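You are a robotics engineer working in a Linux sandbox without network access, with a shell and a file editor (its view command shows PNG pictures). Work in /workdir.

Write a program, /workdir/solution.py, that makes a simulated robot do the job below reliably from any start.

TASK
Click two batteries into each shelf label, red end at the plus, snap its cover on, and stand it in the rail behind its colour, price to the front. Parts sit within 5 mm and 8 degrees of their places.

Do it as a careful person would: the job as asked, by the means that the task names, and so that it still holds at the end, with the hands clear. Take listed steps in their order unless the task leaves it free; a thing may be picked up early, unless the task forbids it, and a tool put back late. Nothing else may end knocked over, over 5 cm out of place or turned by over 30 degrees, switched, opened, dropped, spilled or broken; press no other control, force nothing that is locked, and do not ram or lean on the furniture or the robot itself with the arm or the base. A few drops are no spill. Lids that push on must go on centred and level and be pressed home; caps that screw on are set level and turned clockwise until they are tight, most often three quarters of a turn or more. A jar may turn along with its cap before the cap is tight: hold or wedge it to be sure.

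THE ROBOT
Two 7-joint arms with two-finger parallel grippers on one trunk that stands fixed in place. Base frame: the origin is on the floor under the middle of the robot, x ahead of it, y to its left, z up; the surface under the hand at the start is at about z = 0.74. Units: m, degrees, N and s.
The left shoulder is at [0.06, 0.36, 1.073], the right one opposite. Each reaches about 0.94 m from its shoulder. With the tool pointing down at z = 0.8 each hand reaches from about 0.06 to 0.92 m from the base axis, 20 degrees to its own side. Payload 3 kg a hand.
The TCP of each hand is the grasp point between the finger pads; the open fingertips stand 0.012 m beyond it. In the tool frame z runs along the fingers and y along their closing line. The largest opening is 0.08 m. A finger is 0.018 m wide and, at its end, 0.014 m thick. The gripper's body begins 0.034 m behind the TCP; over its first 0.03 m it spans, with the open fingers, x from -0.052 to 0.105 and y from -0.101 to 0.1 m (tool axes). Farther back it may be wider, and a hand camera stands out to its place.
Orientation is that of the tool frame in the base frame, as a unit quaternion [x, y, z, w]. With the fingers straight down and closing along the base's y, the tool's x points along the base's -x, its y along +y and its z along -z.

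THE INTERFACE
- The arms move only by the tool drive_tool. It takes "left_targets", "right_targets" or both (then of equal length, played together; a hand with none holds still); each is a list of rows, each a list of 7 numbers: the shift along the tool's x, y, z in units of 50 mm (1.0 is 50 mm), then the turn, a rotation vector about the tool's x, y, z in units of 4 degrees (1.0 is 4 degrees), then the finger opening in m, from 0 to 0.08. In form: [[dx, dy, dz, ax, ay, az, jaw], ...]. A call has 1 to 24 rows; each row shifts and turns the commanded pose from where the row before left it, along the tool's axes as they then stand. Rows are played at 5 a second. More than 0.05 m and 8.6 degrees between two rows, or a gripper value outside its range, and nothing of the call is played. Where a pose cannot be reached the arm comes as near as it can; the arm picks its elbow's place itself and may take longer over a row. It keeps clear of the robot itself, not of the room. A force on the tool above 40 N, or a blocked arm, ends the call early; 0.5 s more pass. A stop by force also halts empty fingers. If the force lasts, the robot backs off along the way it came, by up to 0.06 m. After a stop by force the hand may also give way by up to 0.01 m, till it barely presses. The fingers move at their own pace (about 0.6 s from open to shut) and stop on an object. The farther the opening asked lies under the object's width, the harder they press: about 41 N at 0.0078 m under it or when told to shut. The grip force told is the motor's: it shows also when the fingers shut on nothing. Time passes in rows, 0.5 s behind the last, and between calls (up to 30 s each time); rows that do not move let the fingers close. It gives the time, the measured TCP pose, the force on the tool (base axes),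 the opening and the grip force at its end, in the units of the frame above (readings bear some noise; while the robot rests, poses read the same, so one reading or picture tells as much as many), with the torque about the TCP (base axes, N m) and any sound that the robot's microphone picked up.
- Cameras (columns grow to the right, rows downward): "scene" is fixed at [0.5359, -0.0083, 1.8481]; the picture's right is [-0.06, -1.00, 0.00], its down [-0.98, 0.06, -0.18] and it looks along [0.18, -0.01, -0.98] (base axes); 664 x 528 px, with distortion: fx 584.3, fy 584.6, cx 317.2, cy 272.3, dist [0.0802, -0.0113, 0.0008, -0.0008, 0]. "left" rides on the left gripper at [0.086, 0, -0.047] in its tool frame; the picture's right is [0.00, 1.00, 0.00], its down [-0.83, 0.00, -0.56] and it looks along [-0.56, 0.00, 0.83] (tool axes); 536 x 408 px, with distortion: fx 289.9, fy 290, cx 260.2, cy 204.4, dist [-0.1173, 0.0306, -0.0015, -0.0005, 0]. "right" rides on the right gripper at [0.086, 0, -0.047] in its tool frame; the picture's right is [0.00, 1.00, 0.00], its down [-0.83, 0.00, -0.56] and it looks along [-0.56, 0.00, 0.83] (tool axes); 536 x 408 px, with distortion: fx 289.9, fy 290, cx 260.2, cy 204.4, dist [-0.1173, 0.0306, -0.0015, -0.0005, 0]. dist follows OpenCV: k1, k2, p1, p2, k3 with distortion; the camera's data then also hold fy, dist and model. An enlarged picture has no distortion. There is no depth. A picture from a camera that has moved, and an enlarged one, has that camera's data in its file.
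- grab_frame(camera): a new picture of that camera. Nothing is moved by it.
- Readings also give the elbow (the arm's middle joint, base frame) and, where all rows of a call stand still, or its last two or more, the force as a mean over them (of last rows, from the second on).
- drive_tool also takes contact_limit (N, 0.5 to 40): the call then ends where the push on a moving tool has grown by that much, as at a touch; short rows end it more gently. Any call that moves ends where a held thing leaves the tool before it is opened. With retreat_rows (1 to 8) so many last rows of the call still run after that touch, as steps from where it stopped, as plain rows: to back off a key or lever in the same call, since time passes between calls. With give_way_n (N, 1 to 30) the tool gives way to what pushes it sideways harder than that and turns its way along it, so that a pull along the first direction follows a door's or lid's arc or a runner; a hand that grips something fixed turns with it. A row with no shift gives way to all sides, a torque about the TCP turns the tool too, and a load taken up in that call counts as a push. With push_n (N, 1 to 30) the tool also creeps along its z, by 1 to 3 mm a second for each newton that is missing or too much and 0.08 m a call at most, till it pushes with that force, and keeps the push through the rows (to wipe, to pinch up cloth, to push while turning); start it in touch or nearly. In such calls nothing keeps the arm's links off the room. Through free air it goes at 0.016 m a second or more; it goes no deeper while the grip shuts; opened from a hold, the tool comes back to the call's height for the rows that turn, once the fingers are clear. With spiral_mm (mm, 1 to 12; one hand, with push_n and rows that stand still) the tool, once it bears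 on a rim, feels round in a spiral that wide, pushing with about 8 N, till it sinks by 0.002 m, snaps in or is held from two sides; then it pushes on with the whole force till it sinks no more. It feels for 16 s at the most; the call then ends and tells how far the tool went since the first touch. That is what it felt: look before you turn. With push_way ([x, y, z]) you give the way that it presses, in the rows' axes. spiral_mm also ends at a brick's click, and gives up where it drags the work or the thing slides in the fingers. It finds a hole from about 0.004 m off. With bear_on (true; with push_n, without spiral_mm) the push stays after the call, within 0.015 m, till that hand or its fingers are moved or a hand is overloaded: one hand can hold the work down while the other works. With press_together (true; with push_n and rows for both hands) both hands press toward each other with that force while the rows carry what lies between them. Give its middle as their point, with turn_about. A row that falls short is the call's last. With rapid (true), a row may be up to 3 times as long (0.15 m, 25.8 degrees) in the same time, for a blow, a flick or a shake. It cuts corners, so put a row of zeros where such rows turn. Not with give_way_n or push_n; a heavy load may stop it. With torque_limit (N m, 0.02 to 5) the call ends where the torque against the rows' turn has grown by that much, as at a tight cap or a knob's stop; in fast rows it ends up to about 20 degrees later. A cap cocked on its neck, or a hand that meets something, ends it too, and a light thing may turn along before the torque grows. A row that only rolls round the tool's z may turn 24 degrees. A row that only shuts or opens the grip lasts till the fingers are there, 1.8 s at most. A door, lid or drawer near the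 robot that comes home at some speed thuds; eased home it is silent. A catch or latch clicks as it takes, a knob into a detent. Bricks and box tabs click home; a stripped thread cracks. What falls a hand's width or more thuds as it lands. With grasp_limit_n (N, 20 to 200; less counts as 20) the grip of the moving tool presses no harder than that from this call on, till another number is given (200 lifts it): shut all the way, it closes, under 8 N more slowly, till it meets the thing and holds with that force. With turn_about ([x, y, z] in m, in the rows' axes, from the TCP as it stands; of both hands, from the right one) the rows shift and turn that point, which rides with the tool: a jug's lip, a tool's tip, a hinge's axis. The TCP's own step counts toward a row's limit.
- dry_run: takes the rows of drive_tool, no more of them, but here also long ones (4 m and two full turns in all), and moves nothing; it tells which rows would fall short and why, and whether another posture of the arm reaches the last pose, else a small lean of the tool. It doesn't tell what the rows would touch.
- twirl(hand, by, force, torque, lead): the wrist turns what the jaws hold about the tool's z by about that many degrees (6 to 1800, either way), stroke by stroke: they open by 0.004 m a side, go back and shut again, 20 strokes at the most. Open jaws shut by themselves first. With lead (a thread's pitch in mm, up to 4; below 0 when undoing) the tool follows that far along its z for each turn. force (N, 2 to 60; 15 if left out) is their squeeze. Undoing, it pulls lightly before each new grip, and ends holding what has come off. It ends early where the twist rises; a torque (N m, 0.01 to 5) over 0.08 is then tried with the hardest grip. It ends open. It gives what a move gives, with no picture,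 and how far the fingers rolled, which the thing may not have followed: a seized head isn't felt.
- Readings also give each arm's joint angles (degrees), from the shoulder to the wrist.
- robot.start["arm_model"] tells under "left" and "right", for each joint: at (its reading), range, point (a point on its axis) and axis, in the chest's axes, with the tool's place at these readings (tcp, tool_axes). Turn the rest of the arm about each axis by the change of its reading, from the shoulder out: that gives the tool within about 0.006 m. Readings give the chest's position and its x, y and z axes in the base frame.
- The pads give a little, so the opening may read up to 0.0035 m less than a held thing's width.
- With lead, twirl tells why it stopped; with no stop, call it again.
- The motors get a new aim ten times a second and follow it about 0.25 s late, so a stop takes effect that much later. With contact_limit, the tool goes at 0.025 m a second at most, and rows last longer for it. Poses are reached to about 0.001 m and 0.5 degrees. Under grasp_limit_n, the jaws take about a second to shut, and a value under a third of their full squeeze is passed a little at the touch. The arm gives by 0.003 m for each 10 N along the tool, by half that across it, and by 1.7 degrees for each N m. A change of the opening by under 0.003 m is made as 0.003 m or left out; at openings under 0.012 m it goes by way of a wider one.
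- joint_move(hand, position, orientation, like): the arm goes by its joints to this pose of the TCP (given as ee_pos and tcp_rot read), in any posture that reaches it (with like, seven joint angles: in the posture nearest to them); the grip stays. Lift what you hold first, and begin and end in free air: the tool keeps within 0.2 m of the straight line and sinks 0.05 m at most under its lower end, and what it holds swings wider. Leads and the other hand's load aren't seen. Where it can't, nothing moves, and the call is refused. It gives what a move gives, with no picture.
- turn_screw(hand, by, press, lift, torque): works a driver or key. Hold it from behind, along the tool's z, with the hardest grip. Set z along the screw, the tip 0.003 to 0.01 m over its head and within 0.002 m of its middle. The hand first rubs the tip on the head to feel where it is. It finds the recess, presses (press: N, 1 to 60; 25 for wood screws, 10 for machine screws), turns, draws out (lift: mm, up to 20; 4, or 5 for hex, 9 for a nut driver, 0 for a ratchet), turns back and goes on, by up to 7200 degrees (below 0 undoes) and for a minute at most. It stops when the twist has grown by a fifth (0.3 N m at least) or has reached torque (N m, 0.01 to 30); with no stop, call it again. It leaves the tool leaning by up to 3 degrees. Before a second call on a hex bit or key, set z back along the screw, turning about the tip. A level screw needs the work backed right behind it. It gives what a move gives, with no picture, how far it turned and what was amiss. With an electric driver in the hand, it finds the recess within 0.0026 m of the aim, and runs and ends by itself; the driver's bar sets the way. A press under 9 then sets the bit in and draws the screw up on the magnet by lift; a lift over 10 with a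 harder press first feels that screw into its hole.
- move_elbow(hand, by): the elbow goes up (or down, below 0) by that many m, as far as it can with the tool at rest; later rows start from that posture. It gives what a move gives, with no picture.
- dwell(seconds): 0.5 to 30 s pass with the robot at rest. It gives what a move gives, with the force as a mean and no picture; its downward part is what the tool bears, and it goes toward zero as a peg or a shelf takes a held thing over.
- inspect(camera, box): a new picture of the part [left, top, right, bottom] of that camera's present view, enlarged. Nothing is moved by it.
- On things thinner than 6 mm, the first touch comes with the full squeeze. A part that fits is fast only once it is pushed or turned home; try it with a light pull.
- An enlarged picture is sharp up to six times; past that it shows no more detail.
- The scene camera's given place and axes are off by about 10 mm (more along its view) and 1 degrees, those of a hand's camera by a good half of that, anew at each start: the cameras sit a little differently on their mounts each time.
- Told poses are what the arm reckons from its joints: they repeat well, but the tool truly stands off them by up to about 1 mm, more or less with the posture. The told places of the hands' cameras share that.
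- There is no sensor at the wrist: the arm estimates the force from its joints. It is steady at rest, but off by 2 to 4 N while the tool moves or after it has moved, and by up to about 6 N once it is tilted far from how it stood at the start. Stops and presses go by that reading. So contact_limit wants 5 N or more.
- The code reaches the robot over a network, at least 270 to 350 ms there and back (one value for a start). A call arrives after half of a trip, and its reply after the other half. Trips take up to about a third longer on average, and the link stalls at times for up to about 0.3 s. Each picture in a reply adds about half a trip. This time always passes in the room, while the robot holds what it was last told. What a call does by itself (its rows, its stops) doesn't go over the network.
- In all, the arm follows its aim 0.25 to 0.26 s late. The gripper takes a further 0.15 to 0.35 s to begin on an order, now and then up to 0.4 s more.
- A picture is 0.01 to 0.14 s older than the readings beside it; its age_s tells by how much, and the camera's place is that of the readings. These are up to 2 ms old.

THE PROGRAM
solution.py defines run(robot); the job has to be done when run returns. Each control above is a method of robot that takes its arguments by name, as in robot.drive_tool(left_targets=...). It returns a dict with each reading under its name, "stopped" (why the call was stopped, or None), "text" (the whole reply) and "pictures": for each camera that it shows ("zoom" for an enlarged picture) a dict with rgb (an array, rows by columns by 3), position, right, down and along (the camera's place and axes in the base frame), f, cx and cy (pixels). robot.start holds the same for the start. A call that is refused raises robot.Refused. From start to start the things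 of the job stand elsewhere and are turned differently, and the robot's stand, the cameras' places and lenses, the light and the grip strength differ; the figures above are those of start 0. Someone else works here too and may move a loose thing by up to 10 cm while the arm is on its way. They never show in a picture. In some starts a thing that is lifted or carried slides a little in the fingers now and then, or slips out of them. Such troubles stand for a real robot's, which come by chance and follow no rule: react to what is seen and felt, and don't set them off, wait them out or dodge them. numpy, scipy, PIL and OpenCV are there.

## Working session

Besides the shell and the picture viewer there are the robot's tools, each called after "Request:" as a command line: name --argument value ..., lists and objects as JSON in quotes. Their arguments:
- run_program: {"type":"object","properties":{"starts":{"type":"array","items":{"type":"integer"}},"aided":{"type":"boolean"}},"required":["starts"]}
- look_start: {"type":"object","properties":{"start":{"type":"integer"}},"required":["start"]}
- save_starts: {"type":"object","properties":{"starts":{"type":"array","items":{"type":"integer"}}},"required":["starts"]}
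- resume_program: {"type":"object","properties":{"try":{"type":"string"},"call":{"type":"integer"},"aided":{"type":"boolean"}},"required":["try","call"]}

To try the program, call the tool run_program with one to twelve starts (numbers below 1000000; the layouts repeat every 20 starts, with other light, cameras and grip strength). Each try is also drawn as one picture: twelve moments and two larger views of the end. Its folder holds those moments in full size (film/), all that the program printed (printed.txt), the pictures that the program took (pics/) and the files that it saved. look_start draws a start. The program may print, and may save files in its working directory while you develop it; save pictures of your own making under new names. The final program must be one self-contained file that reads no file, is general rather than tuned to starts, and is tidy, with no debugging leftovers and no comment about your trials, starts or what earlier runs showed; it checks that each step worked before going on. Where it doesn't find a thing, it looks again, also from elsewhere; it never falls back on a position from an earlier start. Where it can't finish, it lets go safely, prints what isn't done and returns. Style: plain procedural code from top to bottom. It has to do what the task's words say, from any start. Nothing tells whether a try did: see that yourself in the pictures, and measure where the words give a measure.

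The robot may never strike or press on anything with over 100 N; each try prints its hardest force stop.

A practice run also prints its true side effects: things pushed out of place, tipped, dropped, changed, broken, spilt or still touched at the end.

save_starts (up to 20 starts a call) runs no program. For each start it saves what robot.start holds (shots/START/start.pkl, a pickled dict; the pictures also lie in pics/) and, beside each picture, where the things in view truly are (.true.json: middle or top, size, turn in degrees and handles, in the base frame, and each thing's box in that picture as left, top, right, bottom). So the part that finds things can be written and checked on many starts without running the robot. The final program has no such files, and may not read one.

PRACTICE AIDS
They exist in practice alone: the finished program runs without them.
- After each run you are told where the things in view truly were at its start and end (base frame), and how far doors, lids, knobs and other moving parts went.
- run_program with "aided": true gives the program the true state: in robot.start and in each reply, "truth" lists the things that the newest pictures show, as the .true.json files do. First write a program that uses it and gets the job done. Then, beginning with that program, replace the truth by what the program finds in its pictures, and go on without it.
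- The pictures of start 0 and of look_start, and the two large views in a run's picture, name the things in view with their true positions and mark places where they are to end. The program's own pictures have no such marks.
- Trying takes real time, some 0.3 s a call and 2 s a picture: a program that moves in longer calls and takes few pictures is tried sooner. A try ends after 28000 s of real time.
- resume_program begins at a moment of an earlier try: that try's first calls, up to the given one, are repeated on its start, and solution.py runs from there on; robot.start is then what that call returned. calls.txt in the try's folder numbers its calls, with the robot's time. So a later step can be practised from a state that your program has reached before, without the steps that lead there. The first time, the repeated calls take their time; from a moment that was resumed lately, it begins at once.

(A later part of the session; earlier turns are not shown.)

```bash
cd /workdir; cat dev/src/40_scene.py
```

```text
# --------------------------------------------------------------------- scene
# A thing has a pose, a model, the ways it usually lies ("rests"), the ways it
# may lie on something else ("perches"), how far it can be turned either way,
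# and the ways to take it ("grasps").

FACE_UP = frame(z=PLATE[2] + COVER[2], roll=180)


def grasps_at(tips, width, offsets, cost=0.0):
    """Ways to close the fingers along y with their tips at this pose; the plainest cost least."""
    return [Record(width=width, cost=cost + 12 * abs(offset) + abs(lean) / 50,
                   pose=tips @ pointing(offset, 0, 0.00015 * abs(lean), spin, lean) @ frame(z=-FINGERTIP))
            for lean in (0, 20, -20) for offset in {sign * each for each in offsets for sign in (1, -1)}
            for spin in (0, 180)]


def tipped(model, rests, pitches, rolls=()):
    """These rests, tipped either way by these angles, with the lowest edge on the ground."""
    tips = [frame(pitch=each) for each in pitches] + [frame(roll=each) for each in rolls]
    turns = [way @ rest for tip in tips for way in (tip, inv(tip)) for rest in rests]
    return [frame(z=-carry(turn, model.edges["point"])[:, 2].min()) @ turn for turn in turns]


def new_battery(pose=None):
    model, tips = battery_model(), frame(z=-0.0013)
    grasps = (grasps_at(tips, 2 * BATTERY_RADIUS, (0, 0.008, 0.015, 0.022))
              + grasps_at(frame(roll=16) @ tips, 2 * BATTERY_RADIUS, (0, 0.008), 0.3)
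              + grasps_at(frame(roll=-16) @ tips, 2 * BATTERY_RADIUS, (0, 0.008), 0.3)
              + grasps_at(frame(z=-0.0025, yaw=90), BATTERY_LENGTH + 0.001, (0, 0.004), 1.2))
    heights = CRADLE_AXIS, BATTERY_RADIUS, PLATE[2] + BATTERY_RADIUS + BATTERY_REST
    return Record(kind="battery", name="battery", tone="blue", pose=pose, model=model, turn=180, grasps=grasps,
                  rests=[frame(z=height) for height in heights], perches=tipped(model, [frame()], (16, 32)))


def new_cover(pose=None):
    grasps = [grasp for height, cost in ((0.0032, 0), (0.007, 0.3), (0.01, 0.6))
              for yaw, width in ((0, COVER[1]), (90, COVER[0]))
              for grasp in grasps_at(frame(z=height, yaw=yaw), width, (0, 0.012, 0.022), cost + yaw / 900)]
    return Record(kind="cover", name="cover", tone="slate", pose=pose, model=cover_top_model(), turn=90,
                  rests=[frame()], grasps=grasps,
                  perches=[frame(z=0.013)] + tipped(cover_model(), [frame()], (16,), (16,)))


def new_label(colour):
    tag = Record(kind="rail", name=f"{colour} tag", tone=colour, pose=None, model=tag_model(colour),
                 turn=48, rests=[frame(z=TAG_HEIGHT)], perches=[])
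    label = Record(kind="label", name=f"{colour} label", tone=colour, pose=None, turn=180,
                   tag=tag, done=False)
    return equip(label, [], False)


def equip(label, filled, covered):
    """Note which parts a label has; its looks, rests and grasps follow from that."""
    label.filled, label.covered = filled, covered
    label.model = label_model(label.tone, filled, covered)
    label.rests = [frame(), FACE_UP] if covered else [frame()]
    angles = (18, 50, 85) if covered else (16,)
    label.perches = ([frame(z=0.013) @ rest for rest in label.rests]
                     + tipped(label.model, label.rests, angles, angles))
    tips = ([frame(0.003, 0, 0.0052), frame(z=0.009, roll=180)] if covered
            else [frame(0.003, 0, 0.0023)])
    label.grasps = [grasp for each in tips for grasp in grasps_at(each, PLATE[1], (0, 0.015, 0.027))]
    if not covered:
        label.grasps += grasps_at(tips[0] @ frame(z=0.0022), PLATE[1], (0, 0.015, 0.027), 0.5)
    for each in [frame(z=0.0023)] + tips[1:]:
        label.grasps += grasps_at(each @ frame(yaw=90), PLATE[0], (0, 0.015), 0.8)
    return label


def standing_pose(label):
    return label.tag.pose @ frame(POCKET_X - PLATE[2] / 2, 0, PLATE[0] / 2 - 0.0005, pitch=90)


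def face_up(pose):
    return pose[2, 2] < 0


def loose_things():
    return S.batteries + S.covers + [label for label in S.labels if label.pose is not None and not label.done]


def known_things():
    things = S.labels + [label.tag for label in S.labels] + S.batteries + S.covers
    return [thing for thing in things if thing.pose is not None]


def bulk(thing):
    return moved(thing.model.boxes, thing.pose)


def obstacles(*ignored):
    """All that a hand has to keep clear of; the leaflet leans back somewhere behind the board."""
    foot = frame(S.board[0, 1] + LEAFLET_GAP, S.board[1].mean(), S.board_top - BOARD_THICKNESS, pitch=22)
    leaflet = moved([box((0, 0.1), (-0.33, 0.33), (0, 0.3))], foot)
    things = [thing for thing in known_things() if thing not in ignored]
    return leaflet + S.cradles + [each for thing in things for each in bulk(thing)]


def level_with(height):
    """A box that fills all room up to this height over the board."""
    return box((0, 2), (-2, 2), (0, S.board_top + height))


def plain_view(picture):
    """The view of a picture, with the camera where the picture says it is."""
    return make_view(picture, camera_pose(picture), white_balance(picture["rgb"]))


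def look(hand, *things):
    """A view from a hand's camera; it is enlarged round the given things, if there are any."""
    if hand.load:
        hand.load.pose = hand.pose @ hand.hold
    camera = hand.pose @ hand.mount
    if things:
        points = np.vstack([carry(thing.pose, thing.model.edges["point"]) for thing in things])
        pixels = project(Record(**{**vars(hand.whole), "camera": camera}), points)
        size = np.array(hand.whole.rgb.shape[1::-1])
        low = np.clip(pixels.min(axis=0) - 35, 0, size - 100)
        high = np.clip(pixels.max(axis=0) + 35, low + 100, size)
        reply = S.robot.inspect(camera=hand.name, box=[int(each) for each in (*low, *high)])
        picture = reply["pictures"]["zoom"]
    else:
        picture = S.robot.grab_frame(camera=hand.name)["pictures"][hand.name]
    if hand.gains is None:
        hand.gains = white_balance(picture["rgb"])
    view = make_view(picture, camera, hand.gains,
                     grown(moved(finger_boxes(hand.width), hand.pose), 0.0015))
    view.hand, view.tool = hand, hand.pose
    return view


def past(view, boxes):
    """The same view, knowing that these boxes hide what is behind them."""
    return Record(**{**vars(view), "blockers": view.blockers + grown(boxes, 0.001)})


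def inside_board(pose):
    """How far a pose is from the nearest edge of the board; below 0 it is outside."""
    return min(*(pose[:2, 3] - S.board[:, 0]), *(S.board[:, 1] - pose[:2, 3]))


def ground_at(pose):
    return S.board_top - BOARD_THICKNESS * (inside_board(pose) < 0)


def nearest_rest(thing, pose):
    return min(thing.rests, key=lambda rest: abs(ground_at(pose) + rest[2, 3] - pose[2, 3])
               + (face_up(rest) != face_up(pose)))


def lowest_rest(thing, pose):
    return min(thing.rests, key=lambda rest: (face_up(rest) != face_up(pose), rest[2, 3]))


def possible(thing, pose):
    """Whether a loose thing can be at a pose: not inside the rail or a label, nor part of a label.

    What seems to lie well behind the board is a picture on the leaflet, unless it can have rolled there.
    """
    if thing.kind != "battery" and pose[0, 3] > S.board[0, 1] + LEAFLET_GAP:
        return False
    for label in S.labels if thing.kind != "rail" else ():
        if label.tag.pose is not None and clearance(moved(thing.model.boxes, pose), bulk(label.tag)) < -0.004:
            return False
        if label.pose is None:
            continue
        if thing.kind == "cover" and label.covered and gap(pose, label.pose @ cover_seat()) < 0.025:
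            return False
        if thing.kind == "battery":
            offsets = [inv(label.pose @ battery_seat(bay)) @ pose for bay in label.filled]
            in_line = [each for each in offsets if abs(each[1, 3]) < 0.007 and abs(each[1, 0]) < 0.4]
            if (any(abs(each[0, 3]) < 0.035 for each in in_line)
                    or clearance([(pose, np.zeros(3))], bulk(label)[:1]) < 0):
                return False
    return True


def credit(found):
    """What a pose and its share count for; a thing is taken to lie flat unless it clearly does not."""
    pose, share = found
    return share * (1.0 if pose is None or abs(pose[2, 2]) > 1 - 1e-9 else 0.84)


def measure(view, thing, guess):
    """Fit a thing near a guess, both as lying flat and as propped up."""
    pose, share = fit(view, thing.model, guess, (0.01, 0.01, 0.006),
                      (0 if thing.kind == "battery" else 6, 6, 8))
    ground, eye = ground_at(pose), view.camera[:3, 3]
    rest = nearest_rest(thing, pose if eye[2] < ground + 0.2 else guess)     # heights show only from close by
    level = frame(z=ground, yaw=heading(pose[:3, 0])) @ rest
    seen, wanted = (carry(each, thing.model.edges["point"].mean(axis=0)) for each in (pose, level))
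    spot = eye + (seen - eye) * (eye[2] - wanted[2]) / (eye[2] - seen[2])
    lying = fit(view, thing.model, frame(*(spot - wanted)) @ level, (0.005, 0.005, 0), (0, 0, 5), 0.002)
    propped = pose[2, 3] > ground + lowest_rest(thing, pose)[2, 3] + 0.0015
    choices = [lying, (pose, share) if propped else (lying[0], credit((pose, share)))]
    return max((each for each in choices if possible(thing, each[0])), key=credit, default=(None, 0.0))


def locate(view, thing, rests, middle, radius):
    """The best pose of a thing that lies near middle, and its agreement; earlier rests come first."""
    best = None, 0.0
    for rest in rests:
        if best[1] < SURE:
            found = max((measure(view, thing, pose) for pose in search(view, thing, rest, middle, radius)),
                        key=credit, default=best)
            best = found if found[1] > 1.08 * best[1] else best
    return best


def sight(view, thing):
    """Measure a thing that should be about where it was seen last."""
    near = [other for other in known_things() if other is not thing and gap(other.pose, thing.pose) < 0.1]
    blocked = past(view, [each for other in near if thing.kind != "battery" for each in bulk(other)])
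    best = measure(blocked, thing, thing.pose)
    for each, rests in ((blocked, thing.rests), (blocked, thing.perches), (view, thing.rests)):
        if best[1] < FOUND + 0.1 or rests is thing.rests and credit(best) < SURE + 0.05:
            other = locate(each, thing, rests, thing.pose[:3, 3], 0.03)
            best = other if credit(other) > credit(best) + 0.03 else best
    pose, share = best
    if share < GLIMPSED or share < FOUND and not alike(pose, thing.pose, 0.004, 4):
        raise Setback(f"the {thing.name} is not where it was")
    thing.pose = pose


def examine(hand, thing, viewpoint):
    """Measure a thing from close by, and return the view."""
    make_room_for(hand)
    travel(hand, viewpoint)
    view = look(hand, thing)
    sight(view, thing)
    return view


def check_parts(view, label):
    """Strike off the parts that a label is seen to lack."""
    share = agreement(view, label.model, label.pose)
    for filled in () if face_up(label.pose) else ([0, 1], [0], [1], []):
        if (set(filled) <= set(label.filled)
                and agreement(view, label_model(label.tone, filled), label.pose) > share + 0.1):
            equip(label, filled, False)
            raise Setback(f"a part has come off the {label.name}")


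def find_board(views):
    """The board's outline, from the largest green area in these views."""
    xs, ys = np.arange(0.2, 1.1, 0.005), np.arange(-0.95, 0.95, 0.005)
    green = np.max([top_view(view, xs, ys, S.board_top)[..., TONES.index("green")]
                    for view in views], axis=0)
    mask = cv2.morphologyEx((green > 0.6).astype(np.uint8), cv2.MORPH_OPEN, np.ones((3, 3)))
    count, regions = cv2.connectedComponents(cv2.dilate(mask, np.ones((21, 21))))
    if count < 2:
        raise Setback("the board is not in sight")
    rows, columns = np.nonzero(mask & (regions == np.bincount(regions[mask > 0]).argmax()))
    S.board = np.array([np.percentile(xs[rows], (0.3, 99.7)), np.percentile(ys[columns], (0.2, 99.8))])


def blobs(view, tone, width):
    """The middles of patches of a tone that are at least this wide, on and round the board."""
    cell, own = 0.002, view.camera[1, 3]
    xs = np.arange(S.board[0, 0] - 0.04, S.board[0, 1] + 0.05, cell)
    ys = np.arange(own - 0.27, own + 0.27, cell)
    mask = top_view(view, xs, ys, S.board_top + 0.01)[..., TONES.index(tone)] > 0.5
    mask = cv2.morphologyEx(np.pad(mask, 4).astype(np.uint8), cv2.MORPH_CLOSE, np.ones((3, 3)))
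    depth = cv2.GaussianBlur(cv2.distanceTransform(mask, cv2.DIST_L2, 3), (0, 0), 1.0)[4:-4, 4:-4].copy()
    middles = []
    while depth.max() * cell > width / 2 and len(middles) < 16:
        row, column = np.unravel_index(depth.argmax(), depth.shape)
        middles.append(np.array([xs[row], ys[column]]))
        cv2.circle(depth, (int(column), int(row)), int((0.02 + width) / cell), 0, -1)
    return [middle for middle in middles if abs(middle[1] - own) < 0.24]


def detect(views, thing, width, radius, wanted=1):
    """The poses at which such things show, the surest first; doubtful ones count if too few are sure."""
    spots = [(view, middle) for view in views for middle in blobs(view, thing.tone, width)]
    found = []
    for rests in (thing.rests, thing.perches):
        for view, middle in spots:
            if not any(share > SURE and norm(pose[:2, 3] - middle) < radius for pose, share in found):
                found.append(locate(view, thing, rests, middle, radius))
        poses, shares = [], []
        for pose, share in sorted(found, key=credit, reverse=True):
            if share > GLIMPSED and all(gap(pose, other) > width + 0.012 for other in poses):
                poses.append(pose)
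                shares.append(share)
        if sum(share > SURE - 0.05 for share in shares) >= wanted:
            return poses[:wanted]
    return poses


def read_rail(views):
    """Find the rail by its row of tags; the labels that stand in it go with it.

    The order of the colours is settled once all three have shown in one picture.
    """
    tags = [(view, label, pose) for view in views for label in S.labels
            for pose in detect([view], label.tag, 0.008, 0.03)]
    fits = []
    for order in S.orders:
        slots = {colour: frame(y=POCKET_PITCH * (index - 1)) for index, colour in enumerate(order)}
        rail = Record(kind="rail", rests=[frame(z=TAG_HEIGHT)],
                      model=joined([placed(tag_model(colour), slots[colour]) for colour in order]))
        for view, label, pose in tags:
            pose = measure(view, rail, pose @ inv(slots[label.tone]))[0]
            if pose is not None:
                fits.append((pose, agreement(view, rail.model, pose, spared=0), order, slots))
    if surest(fits)[1] < 0.3:
        raise Setback("the rail is not in sight")
    pose, share, order, slots = surest(fits)
    if share > 0.75:
        S.orders = [order]
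    for label in S.labels:
        label.tag.pose = pose @ slots[label.tone]
        if label.done:
            label.pose = standing_pose(label)


def find_label(views, label):
    """Find a lying label. After a pop, one that does not show with its cover may have lost it."""
    for covered in (True, False) if label.covered and S.popped else (label.covered,):
        for pose in detect(views, equip(new_label(label.tone), label.filled, covered), 0.008, 0.04):
            equip(label, label.filled, covered)
            return pose
    return None


def read_scene(views):
    """Find the rail, the labels and the loose parts in the views of a survey."""
    read_rail(views)
    for label in S.labels:
        if not label.done:
            label.pose = find_label(views, label)
    bare = [label for label in S.labels if not label.covered]
    empty_bays = sum(2 - len(label.filled) for label in bare)
    S.covers = [new_cover(pose) for pose in detect(views, new_cover(), 0.03, 0.025, len(bare))]
    S.batteries = [new_battery(pose) for pose in detect(views, new_battery(), 0.004, 0.02, empty_bays)]


def apparent_pose(view, label, last):
    """Where a label seems to be for a camera whose place is not yet known; it may seem too high or too low."""
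    best = None, 0.0
    for height in (last[2, 3] - S.board_top, 0.0, -0.02, 0.02):
        for guess in [last] + search(view, label, frame(z=height), last[:3, 3], 0.06):
            best = surest([best, fit(view, label.model, guess, (0.01,) * 3, (2, 2, 8), 0.008)])
        if best[1] > SURE:
            break
    if best[1] < FOUND:
        raise Setback(f"the {label.name} is not where it was")
    return best[0]


def calibrate(hand, views):
    """Find how the camera sits on the hand, from pictures of a label taken from several sides."""
    for label in S.labels:
        label.pose = find_label(views, label)
    labels = sorted((label for label in S.labels if label.pose is not None),
                    key=lambda each: norm(each.pose[:3, 3] - hand.shoulder))
    if not labels:
        raise Setback("no label is in sight")
    label = labels[:2][-1 if S.variation < 0 else 0]
    way = label.pose[:3, 3] - hand.shoulder
    outward = frame(*label.pose[:2, 3], S.board_top, yaw=heading(way) + 10 * S.variation,
                    pitch=np.interp(norm(way[:2]), (0.5, 0.78), (14, -16)))
    make_room_for(hand)
    sightings, pose = [], label.pose
    for aside, distance, spin, lean in ((0.07, 0.13, 0, 0), (-0.07, 0.13, 0, 0), (0, 0.085, 0, -18),
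                                        (0, 0.09, 0, 18), (0, 0.07, 80, 0), (0, 0.07, -80, 0)):
        travel(hand, outward @ frame(pitch=-lean) @ pointing(0, aside, distance, spin))
        view = look(hand, label)
        pose = apparent_pose(view, label, pose)
        sightings.append((view, match_edges(view, label.model, pose, 0.001)))

    def errors(steps):
        off = [steps[:3] / 0.02, steps[3:6] / 0.05]
        for view, match in sightings:
            view.camera = view.tool @ hand.mount @ nudge(steps[:6])
            off.append(softened(misfit(view, match, pose @ nudge(steps[6:]))[match.found]))
        return np.concatenate(off)

    steps = least_squares(errors, np.zeros(12), x_scale=0.001).x
    errors(steps)
    label.pose = pose @ nudge(steps[6:])
    if min(agreement(view, label.model, label.pose) for view, _ in sightings) < 0.45:
        raise Setback(f"the {label.name} has moved between two pictures")
    hand.mount = hand.mount @ nudge(steps[:6])
    hand.level = S.board_top + label.pose[2, 3] - ground_at(label.pose)
    S.board_top = np.mean([each.level for each in S.hands if each.level])
    for view in views:
        view.camera = view.tool @ view.hand.mount


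def survey():
    """Look along the whole board from above."""
    if S.board is None:
        find_board([plain_view(S.robot.grab_frame(camera=name)["pictures"][name])
                    for name in ("scene", "left", "right")])
    x, y = S.board.mean(axis=1) + (-0.1 + 0.035 * S.variation, 0.04 * S.variation)
    views = []
    for hand, offset in ((S.left, 0.34), (S.left, 0.11), (S.right, -0.11), (S.right, -0.36)):
        make_room_for(hand)
        hand.opening = WIDEST
        travel(hand, pointing(x, y + offset, S.board_top + 0.2, 15 * S.variation))
        views.append(look(hand))
    find_board(views)
    for hand in (S.right, S.left):
        if hand.level is None:
            calibrate(hand, views)
    read_scene(views)


def overlook(thing):
    """The nearer hand for a thing, and a pose from which its camera sees it."""
    hand = S.left if thing.pose[1, 3] > 0 else S.right
    outward = heading(thing.pose[:3, 3] - hand.shoulder)
    back = max(0.01, norm(thing.pose[:2, 3] - hand.shoulder[:2]) - 0.76)
    return hand, pointing(*thing.pose[:2, 3], S.board_top + 0.1, outward) @ frame(back, yaw=20 * S.variation)


def look_closer():
    """Measure the loose things one by one, as some may have fallen next to or on others."""
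    for thing in sorted(loose_things(), key=lambda each: (each.kind != "label", each.pose[1, 3])):
        hand, above = overlook(thing)
        try:
            view = examine(hand, thing, above)
            if thing.kind == "label":
                check_parts(view, thing)
        except Setback:
            S.batteries, S.covers = ([each for each in parts if each is not thing]
                                     for parts in (S.batteries, S.covers))
```

```bash
cd /workdir; cat dev/hooks.py; cat dev/lg.sh; cat dev/kin.py | head -60; ls runs | tail -40
```

```text
# ================================================================ DEV HOOKS
import warnings as _w; _w.simplefilter('ignore')
import pickle as _pk, time as _tm, traceback as _tb
np.set_printoptions(precision=1, suppress=True, linewidth=200)
_D = Record(n=0, truth=[], t=0, pic=None, calls=0, sounds=[], drops=0)
def _six(T): return np.r_[T[:3,3]*1000, Rotation.from_matrix(T[:3,:3]).as_euler('ZYX', degrees=True)]
_logf = open('log.txt', 'w')
def _log(*a):
    print('[%d %.0fs]' % (_D.calls, _D.t), *a, file=_logf, flush=True)
_rng = None
def _inject(r, kw):
    global _rng
    if not INJECT.get('most'): return
    if _rng is None: _rng = np.random.default_rng(int(abs(r.start['right_ee_pos'][0] * 1e4 + r.start['pictures']['left']['rgb'].sum() % 1000)) + INJECT.get('seed', 0))
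    for h in S.hands:
        rows = kw.get(h.name + '_targets')
        if not rows or not h.load or not getattr(_D, 'travelling', 0) or len(rows) < 5 or _D.drops >= INJECT.get('most', 0): continue
        kind = h.load.kind + ('-' + h.name if h.load.kind == 'label' and h.load.covered else '')
        if _rng.random() < INJECT.get(kind, 0):
            k = int(_rng.integers(1, min(len(rows) - 2, 21))); _D.drops += 1
            r.drive_tool(**{h.name + '_targets': rows[:k] + [x[:6] + [min(0.08, h.span + 0.014)] for x in rows[k:k + 3]]})
            out = dict(r.drive_tool(**{h.name + '_targets': [[0] * 7]}, grasp_limit_n=20)); out['stopped'] = 'INJECTED'
            _log('!! INJECT', kind, 'row', k, 'of', len(rows), np.array(out[h.name + '_ee_pos']) * 1000); print('INJECT', kind)
            return out
class _Robot:
    def __init__(s, r): s._r = r; s.start = r.start; s.Refused = r.Refused
    def __getattr__(s, k):
        f = getattr(s._r, k)
        def g(**kw):
            try: r = (k == 'drive_tool' and _inject(s._r, kw)) or f(**kw)
            except s.Refused as e: _log('!! REFUSED', k, str(e)[:300]); print('REFUSED', k); raise
            _D.calls += 1; _D.t = r.get('time', _D.t)
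            if r.get('pictures'): _D.truth = r.get('truth', []); _D.pic = r['pictures']
            extra = [l[:260] for l in r['text'].split('\n') if l and not l.startswith(('left_', 'right_', 'left joints', 'right joints', 'chest', 'time', 'stops so'))]
            if k != 'grab_frame' and (extra or r.get('stopped') or k != 'drive_tool'): _log('  *', k, [x for x in kw if 'targets' in x], r.get('stopped'), extra)
            return r
        return g
_TN = {'battery': 'battery', 'cover': 'battery cover'}
def _vs(thing):
    if thing.pose is None: return 'none'
    name = _TN.get(thing.name, 'shelf label' if 'label' in thing.name else 'label rail')
    c = carry(thing.pose, (0, 0, 0.007 if thing.name == 'cover' else 0))
    if name == 'shelf label': c = carry(thing.pose, (0, 0, 0.0075))
    if name == 'label rail': c = carry(thing.pose, (POCKET_X, {'pink': -0.095, 'yellow': 0, 'teal': 0.095}[thing.tone], 0.001))
    ts = [t for t in _D.truth if t['name'] == name]
    if not ts: return str(_six(thing.pose))
    t = min(ts, key=lambda t: norm(np.array(t['centre']) - c))
    return '%s err %s trueyaw %s tilt %s' % (_six(thing.pose), (c - t['centre']) * 1000, t['yaw'], t['tilt'])
def _wrap(name, after=None, before=None):
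    f = globals()[name]
    def g(*a, **k):
        if before: before(*a, **k)
        r = f(*a, **k)
        if after: after(r, *a, **k)
        return r
    globals()[name] = g
def _look(view, hand, *a):
    _D.n += 1
    _pk.dump(dict(pic=list(_D.pic.values())[0], tool=view.tool, mount=hand.mount, gains=hand.gains, width=hand.width, truth=_D.truth, top=S.board_top, board=getattr(S, 'board', None),
                  hand=hand.name, call=_D.calls, hold=hand.hold if hand.load else None, things=[(t.name, t.pose) for t in known_things()]), open('v%03d.pkl' % _D.n, 'wb'))
    _log('look', _D.n, hand.name, 'q', hand.joints.round())
_wrap('look', _look)
_fits = []
_wrap('fit', lambda r, *a, **k: _fits.append(round(float(r[1]), 2)))
_wrap('pick_up', lambda r, *a: _log('  way', r.hand.name, 'margin %.2f' % r.margin, 'grasp', _six(r.grasp.pose), 'seat', _six(r.seat)))
_wrap('sight', lambda r, v, t: _log('  sight', t.name, _vs(t), _fits[-5:]), lambda *a: _fits.clear())
_wrap('check_load', lambda r, h, v: _log('  load', h.load.name, 'change', _six(h.hold @ inv(_D.hold)), _vs(h.load), _fits[-4:], 'w', h.width), lambda h, v: (_fits.clear(), setattr(_D, 'hold', h.hold)))
_wrap('feel_to', lambda r, h, g, *a, **k: _log('  feel short %.1f' % (r * 1000), 'off', _six(inv(g) @ h.pose), 'F', h.push))
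_wrap('take', lambda r, h, t, *a: _log('  closed', h.name, t.name, h.width))
_wrap('calibrate', lambda r, h, v: _log('calibrated', h.name, _six(h.mount), 'level %.1f' % (h.level * 1000), _fits[-15:]))
_wrap('read_scene', lambda r, v: _log('scene board', (S.board * 1000).round().tolist(), *['\n      %s %s' % (t.name, _six(t.pose)[:4]) for t in known_things()]) if all(h.level for h in S.hands) else _log('scene', len(known_things())))
_wrap('drive', lambda r, h, *a, **k: _log('     press z %.1f F %.1f' % (h.pose[2, 3] * 1000, h.push)) if getattr(_D, 'press', 0) else None)
_wrap('press_home', lambda r, *a: setattr(_D, 'press', 0), lambda *a: setattr(_D, 'press', 1))
for _n in ('bring_part', 'take_by_the_head', 'lay_out', 'slide_clear', 'stand_in_rail', 'recover', 'survey', 'check_standing', 'look_closer'):
    _wrap(_n, None, lambda *a, _n=_n: _log('==', _n, getattr(a[0], 'name', '') if a else ''))
_wrap('fit', lambda r, *a, **k: setattr(_D, 'fit', r[0]))
_wrap('check_standing', lambda r, l: _log('  stands', _vs(l), 'rel', _six(inv(standing_pose(l)) @ _D.fit), _fits[-1:]))
_wrap('pass_on', None, lambda *a: _log('  pass', a[1].name, '->', a[2].name))
_wrap('take', None, lambda h, t, *a: _log('  take', _vs(t), _fits[-3:]) if S.left.load or S.right.load else None)
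_wrap('travel', lambda r, *a: setattr(_D, 'travelling', 0), lambda *a: setattr(_D, 'travelling', 1))
_wrap('recover', None, lambda *a: setattr(_D, 'travelling', 0))
_wrap('press_home', None, lambda *a: _log('  seat', _six(inv(_D.pi[3].pose @ _D.pi[4].seats[0]) @ _D.fit), _fits[-1:]))
_wrap('press_in', None, lambda *a: (setattr(_D, 'pi', a), _log('== press_in', a[2].name, a[3].name)))
_wrap('grip', lambda r, h, o: _log('  closed to', h.width) if o == 0 else None)
_D.last = []
def _stop(*a):
    if len(_D.last) >= 5 and len(set(_D.last[-5:])) == 1: raise RuntimeError('looping')
_wrap("survey", None, _stop)
_init = Setback.__init__
def _sb(s, *a):
    _init(s, *a); _log('!! SETBACK', *a, _fits[-6:]); _D.last += [a[0]] * (a[0] != 'the battery is not where it was')
Setback.__init__ = _sb
_run = run
def run(robot):
    t = _tm.process_time()
    try: _run(_Robot(robot))
    except Exception:
        _log(_tb.format_exc()); print(_tb.format_exc())
    print('calls', _D.calls, 'looks', _D.n, 'time', _D.t, 'cpu %.0f' % (_tm.process_time() - t))
_begin = begin
def begin(robot):
    if 'state' in INJECT:
        st = dict(robot.start); st['pictures'] = {n: robot.grab_frame(camera=n)['pictures'][n] for n in ('left', 'right')}
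        robot.start = st
    _begin(robot)
    if 'state' in INJECT:
        S.left.first_joints = np.array([2.7, -19.5, 3.5, 139.6, 1.4, 59.8, 5.1]); S.right.first_joints = np.array([14.0, 6.1, 5.4, 112.3, -0.7, 61.5, 19.7])
        for l in S.labels:
            if l.tone in INJECT['state']:
                s = INJECT['state'][l.tone]; equip(l, s[0], s[1]); l.done = len(s) > 2
        S.failed = [frame(), frame()]
        _w2 = globals()['work']
        def w():
            if not getattr(_D, 'tidied', 0): _D.tidied = 1; tidy_up()
            _w2()
        globals()['work'] = w
_wrap('swing', lambda r, h, *a, **k: _log('  swung', h.name, h.joints.round()))
#!/bin/sh
# lg.sh run from to : compact log between call numbers
awk -v a=${2:-0} -v b=${3:-99999} '/^\[[0-9]+ /{n=substr($1,2)+0} n>=a && n<=b' /workdir/runs/$1/log.txt | grep -v "inspect\|press z\|feel short -\?0\.\|  way \|closed" | sed 's/  */ /g; s/\[ /[/g; s/ \]/]/g; s/ q \[.*//' | cut -c1-${W:-170}
import pickle,numpy as np
from scipy.spatial.transform import Rotation as Rot
from scipy.optimize import least_squares
st=pickle.load(open('/workdir/shots/13/start.pkl','rb'))
def down(yaw=0.0, pitch=0.0, roll=0.0):
    return (Rot.from_euler('z', yaw, degrees=True) * Rot.from_euler('y', 180 + pitch, degrees=True)* Rot.from_euler('x', roll, degrees=True)).as_matrix()
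def fk(h,q):
    m=st['arm_model'][h]; R=np.eye(3); t=np.array(st['chest position'],float); pts=[];ax=[]
    for a,p,d in zip(np.array(m['axis']),np.array(m['point']),np.radians(np.array(q)-m['at'])):
        a=a/np.linalg.norm(a)
        pts.append(R@p+t); ax.append(R@a)
        Q=Rot.from_rotvec(a*d).as_matrix(); t=t+R@(p-Q@p); R=R@Q
    return R@m['tcp']+t, R@np.array(m['tool_axes']).T, np.array(pts), np.array(ax)
def ik(h,p,R,q0,w=1e-4):
    rg=np.array(st['arm_model'][h]['range'])
    def f(q):
        a,B,_,_=fk(h,q)
        return np.r_[a-p,0.2*Rot.from_matrix(B@R.T).as_rotvec(),w*np.radians(q-q0)*10]
    s=least_squares(f,np.clip(q0,rg[:,0]+1,rg[:,1]-1),bounds=(rg[:,0],rg[:,1]))
    return s.x,np.linalg.norm(s.fun[:6])
if __name__=='__main__':
    np.set_printoptions(precision=1,suppress=True,linewidth=150)
    print(fk('right',[25.1, 49.8, 9.4, 77.8, 137.9, -32.9, -118.6])[0]*1000, fk('left',[-30.2, 41.0, 62.9, 129.8, 67.0, 17.0, -134.6])[0]*1000)
    q0=np.array([20,30,0,100,0,45,20.])
    for x,y in [(0.628,-0.195),(0.628,0.0),(0.678,-0.345),(0.728,0.045),(0.828,-0.245),(0.828,-0.1),(0.828,0.045)]:
        for t in (0,10,20,30):
            q,e=ik('right',np.array([x,y,0.86]),down(0,-t),q0)
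            print(x,y,t,q,round(e*1000,1))
    for x,y,z in [(0.813,0.11,0.771),(0.813,0.11,0.83),(0.763,0.01,0.83),(0.713,-0.04,0.83),(0.70,-0.26,0.8),(0.7,-0.15,0.8)]:
        q,e=ik('left',np.array([x,y,z]),down(-90),q0*[1,1,1,1,1,1,-3]); print('L',x,y,z,q,round(e*1000,1))
    for x,y,z in [(0.84,-0.45,0.83),(0.84,-0.31,0.83),(0.74,-0.66,0.83),(0.70,0.1,0.83),(0.65,0.1,0.83)]:
        q,e=ik('right',np.array([x,y,z]),down(0),q0); print('R',x,y,z,q,round(e*1000,1))
048_start161
048_start162
048_start163
048_start164
048_start165
048_start168
048_start171
048_start172
048_start175
048_start177
048_start179
049_start162
049_start166
049_start167
049_start169
049_start170
049_start173
049_start174
049_start176
049_start177
049_start178
049_start180
049_start182
050_start1000
050_start1001
050_start1002
050_start1003
050_start1004
050_start1005
050_start1006
050_start1007
050_start1008
050_start1009
050_start1010
050_start1011
051_start1004
052_start1004
053_start1004
053_start172
053_start85
```

```bash
cd /workdir; grep -h -B1 -A4 "pass right -> left" runs/*/log.txt | cut -c1-220 | head -120; grep -l "pass right -> left" runs/*/log.txt
```

```text
[388 740s] == recover 
[389 742s]   pass right -> left
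[392 752s]   * inspect [] None ['1.94 times; it has an f, cx and cy of its own']
[392 752s] look 64 left q [  27.   13.    5.  134.   94.   43. -139.]
[392 752s] !! SETBACK the pink label is not in the right hand as it should be [0.0, 0.0, 0.48, 0.47, 0.48]
[392 752s] == recover 
[393 754s]   pass right -> left
[396 758s]   * inspect [] None ['1.93 times; it has an f, cx and cy of its own']
[396 758s] look 65 left q [  27.   13.    6.  134.   94.   43. -139.]
[396 758s] !! SETBACK the pink label is not in the right hand as it should be [0.48, 0.47, 0.48, 0.49, 0.46, 0.48]
[396 758s] == recover 
[397 760s]   pass right -> left
[400 763s]   * inspect [] None ['1.92 times; it has an f, cx and cy of its own']
[400 763s] look 66 left q [  26.   13.    6.  134.   94.   43. -139.]
[400 763s] !! SETBACK the pink label is not in the right hand as it should be [0.49, 0.46, 0.48, 0.46, 0.47, 0.47]
[400 763s] == recover 
[401 765s]   pass right -> left
[404 768s]   * inspect [] None ['1.93 times; it has an f, cx and cy of its own']
[404 768s] look 67 left q [  26.   13.    6.  134.   94.   43. -139.]
[404 768s] !! SETBACK the pink label is not in the right hand as it should be [0.46, 0.47, 0.47, 0.47, 0.47, 0.48]
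[404 768s] == recover 
[405 771s]   pass right -> left
[408 774s]   * inspect [] None ['1.91 times; it has an f, cx and cy of its own']
[408 774s] look 68 left q [  26.   13.    7.  134.   94.   43. -139.]
[408 774s] !! SETBACK the pink label is not in the right hand as it should be [0.47, 0.47, 0.48, 0.47, 0.46, 0.46]
[408 774s] == recover 
[409 776s]   pass right -> left
[412 779s]   * inspect [] None ['1.92 times; it has an f, cx and cy of its own']
[412 779s] look 69 left q [  25.   13.    7.  134.   94.   43. -139.]
[412 779s] !! SETBACK the pink label is not in the right hand as it should be [0.47, 0.46, 0.46, 0.48, 0.47, 0.45]
[412 779s] == recover 
[413 782s]   pass right -> left
[416 785s]   * inspect [] None ['1.92 times; it has an f, cx and cy of its own']
[416 785s] look 70 left q [  25.   13.    8.  134.   94.   43. -139.]
[416 785s] !! SETBACK the pink label is not in the right hand as it should be [0.48, 0.47, 0.45, 0.46, 0.46, 0.45]
[416 785s] == recover 
[417 787s]   pass right -> left
[420 790s]   * inspect [] None ['1.92 times; it has an f, cx and cy of its own']
[420 790s] look 71 left q [  24.   13.    8.  134.   94.   43. -139.]
[420 790s] !! SETBACK the pink label is not in the right hand as it should be [0.46, 0.46, 0.45, 0.48, 0.46, 0.47]
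[420 790s] == recover 
[421 793s]   pass right -> left
[424 796s]   * inspect [] None ['1.93 times; it has an f, cx and cy of its own']
[424 796s] look 72 left q [  27.   13.    5.  134.   94.   43. -139.]
[424 796s] !! SETBACK the pink label is not in the right hand as it should be [0.48, 0.46, 0.47, 0.45, 0.46, 0.46]
[424 796s] == recover 
[425 799s]   pass right -> left
[428 802s]   * inspect [] None ['1.92 times; it has an f, cx and cy of its own']
[428 802s] look 73 left q [  27.   13.    6.  134.   94.   43. -139.]
[428 802s] !! SETBACK the pink label is not in the right hand as it should be [0.45, 0.46, 0.46, 0.46, 0.46, 0.46]
[428 802s] == recover 
[429 804s]   pass right -> left
[432 807s]   * inspect [] None ['1.91 times; it has an f, cx and cy of its own']
[432 807s] look 74 left q [  26.   13.    6.  134.   94.   43. -139.]
[432 807s] !! SETBACK the pink label is not in the right hand as it should be [0.46, 0.46, 0.46, 0.46, 0.46, 0.49]
[432 807s] == recover 
[433 810s]   pass right -> left
[436 813s]   * inspect [] None ['1.93 times; it has an f, cx and cy of its own']
[436 813s] look 75 left q [  26.   13.    6.  134.   94.   43. -139.]
[436 813s] !! SETBACK the pink label is not in the right hand as it should be [0.46, 0.46, 0.49, 0.45, 0.46, 0.45]
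[438 820s]   * drive_tool ['right_targets'] stopped in row 20 (right hand): the force on the tool changed by as much as was asked; the commanded pose now lies on the row's line, as far along as the tool got ["stopped in 
--
[444 828s] == recover 
[445 830s]   pass right -> left
[448 840s]   * inspect [] None ['1.91 times; it has an f, cx and cy of its own']
[448 840s] look 82 left q [  18.   37.    8.  100.   74.   47. -122.]
[448 840s]   take [662.7 -82.8 859.   90.7  55.7   0.1] err [-0.4  1.4  0.3] trueyaw -180.0 tilt 55 [0.49, 0.49, 0.46]
[452 847s]   feel short 0.1 off [ 0.4  0.6 -0.1 -0.3 -0.1 -0.1] F -0.5
--
[501 953s] == recover 
[502 954s]   pass right -> left
[505 964s]   * inspect [] None ['1.91 times; it has an f, cx and cy of its own']
[505 964s] look 90 left q [  16.   37.    9.  100.   74.   46. -123.]
[505 964s]   take [661.4 -85.1 858.   89.8  51.7   0.3] err [-0.5 -1.3 -0.3] trueyaw -180.0 tilt 55 [0.47, 0.47, 0.45]
[509 971s]   feel short 0.2 off [ 0.3  0.3 -0.2  0.1 -0.1 -0.1] F -0.5
--
[573 1102s] == recover 
[574 1104s]   pass right -> left
[577 1114s]   * inspect [] None ['1.88 times; it has an f, cx and cy of its own']
[577 1114s] look 100 left q [  21.   32.    5.  108.   80.   47. -127.]
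[577 1114s]   take [625.  -78.6 859.1  90.5  56.1   0. ] err [-0.   0.6  0.2] trueyaw 180.0 tilt 56 [0.46, 0.46, 0.45]
[581 1120s]   feel short 0.1 off [-0.5  0.  -0.1  0.1  0.1  0.3] F 0.0
--
[668 1295s] == recover 
[669 1297s]   pass right -> left
[672 1307s]   * inspect [] None ['1.90 times; it has an f, cx and cy of its own']
[672 1307s] look 116 left q [  19.   29.    4.  111.   79.   49. -130.]
[672 1307s]   take [625.2 -40.3 856.5  89.8  50.9   0.1] err [ 0.2 -0.5 -0.8] trueyaw 180.0 tilt 55 [0.46, 0.48, 0.46]
[676 1313s]   feel short 0.4 off [-1.  -0.4 -0.4  0.2  0.1  0.3] F -0.6
--
[724 1421s] == recover 
[725 1422s]   pass right -> left
[728 1433s]   * inspect [] None ['1.90 times; it has an f, cx and cy of its own']
[728 1433s] look 124 left q [  20.   29.    2.  111.   79.   50. -130.]
[728 1433s]   take [624.7 -40.2 858.   89.9  52.3  -0. ] err [-0.3 -0.3 -0.4] trueyaw 180.0 tilt 55 [0.46, 0.48, 0.45]
[732 1439s]   feel short 0.5 off [-0.5 -0.2 -0.5  0.3 -0.1  0.1] F -0.9
--
[796 1565s] == recover 
[797 1566s]   pass right -> left
[800 1577s]   * inspect [] None ['1.89 times; it has an f, cx and cy of its own']
[800 1577s] look 134 left q [  17.   28.    1.  114.   78.   53. -132.]
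[800 1577s]   take [625.8   0.3 858.   90.7  55.5  -0.2] err [-0.3  1.5  0.3] trueyaw -180.0 tilt 55 [0.47, 0.47, 0.45]
[804 1584s]   feel short 0.1 off [ 0.3  0.5 -0.1  0.2 -0.2  0. ] F -1.7
--
[852 1716s] == recover 
[853 1717s]   pass right -> left
[856 1728s]   * inspect [] None ['1.90 times; it has an f, cx and cy of its own']
[856 1728s] look 142 left q [  16.   28.    1.  114.   78.   52. -131.]
[856 1728s]   take [624.5  -1.3 856.7  90.3  51.2   0.6] err [ 0.5 -0.5 -0.6] trueyaw 180.0 tilt 55 [0.46, 0.48, 0.46]
[860 1734s]   feel short 0.0 off [-0.1  0.1 -0.  -0.  -0.1 -0.1] F 0.9
--
[924 1884s] == recover 
[925 1886s]   pass right -> left
[928 1896s]   * inspect [] None ['1.93 times; it has an f, cx and cy of its own']
[928 1896s] look 152 left q [  12.   33.    4.  106.   73.   53. -128.]
[928 1896s]   take [665.8   2.7 857.4  89.6  52.6   0.3] err [-0.1 -0.3 -1. ] trueyaw 180.0 tilt 56 [0.46, 0.47, 0.45]
[932 1902s]   feel short -0.1 off [ 0.4 -0.2  0.1 -0.3  0.3  0. ] F -0.9
--
[408 747s] == recover 
[409 749s]   pass right -> left
runs/018_start10/log.txt
runs/039_start40/log.txt
runs/039_start42/log.txt
runs/053_start1004/log.txt
runs/053_start172/log.txt
runs/053_start85/log.txt
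```

```bash
cd /workdir; grep -H -A8 "pass right -> left" runs/053_*/log.txt | cut -c1-260 | head -80; python3 - <<'E'
import pickle,numpy as np
st=pickle.load(open('/workdir/shots/13/start.pkl','rb'))
print(st['arm_model']['left']['range']); print(st['arm_model']['right']['range'])
E
```

```text
runs/053_start1004/log.txt:[160 311s]   pass right -> left
runs/053_start1004/log.txt-[162 321s]   * joint_move [] None []
runs/053_start1004/log.txt-[162 321s]   swung left [ 113.  -62. -101.  143.  -16.   17.  -74.]
runs/053_start1004/log.txt-[164 323s]   * inspect [] None ['1.91 times; it has an f, cx and cy of its own']
runs/053_start1004/log.txt-[164 323s] look 36 left q [ 127.  -63. -109.  139.  -16.    8.  -73.]
runs/053_start1004/log.txt-[165 323s]   * inspect [] None ['1.58 times; it has an f, cx and cy of its own']
runs/053_start1004/log.txt-[165 323s] look 37 right q [-47.  63.  68. 134. -44.  12. -46.]
runs/053_start1004/log.txt-[165 323s]   load yellow label change [ 0.   0.   0.1  0.  -0.1  0. ] [521.2 -13.3 857.6  89.8  54.9   0.1] err [-0.8  0.9 -0.1] trueyaw 180.0 tilt 55 [0.86] w 0.0588
runs/053_start1004/log.txt-[165 323s]   take [521.2 -13.3 857.6  89.8  54.9   0.1] err [-0.8  0.9 -0.1] trueyaw 180.0 tilt 55 [0.86]
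--
runs/053_start1004/log.txt:[398 792s]   pass right -> left
runs/053_start1004/log.txt-[400 803s]   * joint_move [] None []
runs/053_start1004/log.txt-[400 803s]   swung left [ 136.  -55. -104.  136.    6.    6.  -83.]
runs/053_start1004/log.txt-[402 805s]   * inspect [] None ['1.92 times; it has an f, cx and cy of its own']
runs/053_start1004/log.txt-[402 805s] look 85 left q [ 150.  -58. -112.  129.    6.    1.  -82.]
runs/053_start1004/log.txt-[403 805s]   * inspect [] None ['1.57 times; it has an f, cx and cy of its own']
runs/053_start1004/log.txt-[403 805s] look 86 right q [-72.  79.  74. 139. -59.  31. -48.]
runs/053_start1004/log.txt-[403 805s]   load teal label change [ 0.2 -0.1 -0.2  0.  -0.1 -0. ] [ 521.  -130.4  858.1   90.6   54.8    0.5] err [-0.   0.8  0.5] trueyaw 180.0 tilt 55 [0.45, 0.52, 0.41, 0.41] w 0.0588
runs/053_start1004/log.txt-[403 805s]   take [ 521.  -130.4  858.1   90.6   54.8    0.5] err [-0.   0.8  0.5] trueyaw 180.0 tilt 55 [0.52, 0.41, 0.41]
--
runs/053_start172/log.txt:[288 597s]   pass right -> left
runs/053_start172/log.txt-[290 607s]   * joint_move [] None []
runs/053_start172/log.txt-[290 607s]   swung left [ -18.   34.   38.  108.   54.   42. -118.]
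runs/053_start172/log.txt-[292 608s]   * inspect [] None ['1.92 times; it has an f, cx and cy of its own']
runs/053_start172/log.txt-[292 608s] look 72 left q [ -11.   42.   38.  104.   53.   36. -117.]
runs/053_start172/log.txt-[293 608s]   * inspect [] None ['1.52 times; it has an f, cx and cy of its own']
runs/053_start172/log.txt-[293 608s] look 73 right q [-45.  81.  74. 107. -45.  35. -56.]
runs/053_start172/log.txt-[293 608s]   load yellow label change [ 0.2  0.  -0.1  0.  -0.   0. ] [664.2 -49.4 857.2  90.   55.5  -0.2] err [-0.8 -0.2 -0.5] trueyaw -180.0 tilt 55 [0.87] w 0.0589
runs/053_start172/log.txt-[293 608s]   take [664.2 -49.4 857.2  90.   55.5  -0.2] err [-0.8 -0.2 -0.5] trueyaw -180.0 tilt 55 [0.87]
--
runs/053_start85/log.txt:[221 430s]   pass right -> left
runs/053_start85/log.txt-[223 440s]   * joint_move [] None []
runs/053_start85/log.txt-[223 440s]   swung left [ -54.   42.   74.  132.   32.   26. -109.]
runs/053_start85/log.txt-[225 442s]   * inspect [] None ['1.79 times; it has an f, cx and cy of its own']
runs/053_start85/log.txt-[225 442s] look 59 left q [ -42.   49.   68.  128.   32.   17. -109.]
runs/053_start85/log.txt-[226 442s]   * inspect [] None ['1.56 times; it has an f, cx and cy of its own']
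runs/053_start85/log.txt-[226 442s] look 60 right q [-50.  84.  75. 122. -66.  32. -36.]
runs/053_start85/log.txt-[226 442s]   load yellow label change [ 0.1  0.  -0.   0.   0.2 -0. ] [571.7 -14.9 859.1  90.7  55.5   0.4] err [-0.3  0.3  0.3] trueyaw -180.0 tilt 55 [0.87] w 0.0591
runs/053_start85/log.txt-[226 442s]   take [571.7 -14.9 859.1  90.7  55.5   0.4] err [-0.3  0.3  0.3] trueyaw -180.0 tilt 55 [0.87]
--
runs/053_start85/log.txt:[503 1021s]   pass right -> left
runs/053_start85/log.txt-[505 1031s]   * joint_move [] None []
runs/053_start85/log.txt-[505 1031s]   swung left [ -30.   44.   67.  122.   40.   16. -106.]
runs/053_start85/log.txt-[507 1032s]   * inspect [] None ['1.78 times; it has an f, cx and cy of its own']
runs/053_start85/log.txt-[507 1032s] look 123 left q [ -18.   52.   61.  116.   38.   11. -106.]
runs/053_start85/log.txt-[508 1032s]   * inspect [] None ['1.57 times; it has an f, cx and cy of its own']
runs/053_start85/log.txt-[508 1032s] look 124 right q [-68.  79.  76. 130. -54.  37. -53.]
runs/053_start85/log.txt-[508 1032s]   load teal label change [ 0.1  0.  -0.1  0.1  0.1 -0. ] [ 571.2 -149.9  857.9   89.9   55.5    0. ] err [-0.8  0.2  0.2] trueyaw 180.0 tilt 55 [0.49, 0.54, 0.5, 0.4] w 0.0591
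runs/053_start85/log.txt-[508 1032s]   take [ 571.2 -149.9  857.9   89.9   55.5    0. ] err [-0.8  0.2  0.2] trueyaw 180.0 tilt 55 [0.54, 0.5, 0.4]
[[-164.0, 164.0], [-99.0, 99.0], [-164.0, 164.0], [6.0, 174.0], [-164.0, 164.0], [-33.0, 179.0], [-209.0, 119.0]]
[[-164.0, 164.0], [-99.0, 99.0], [-164.0, 164.0], [6.0, 174.0], [-164.0, 164.0], [-33.0, 179.0], [-209.0, 119.0]]
```

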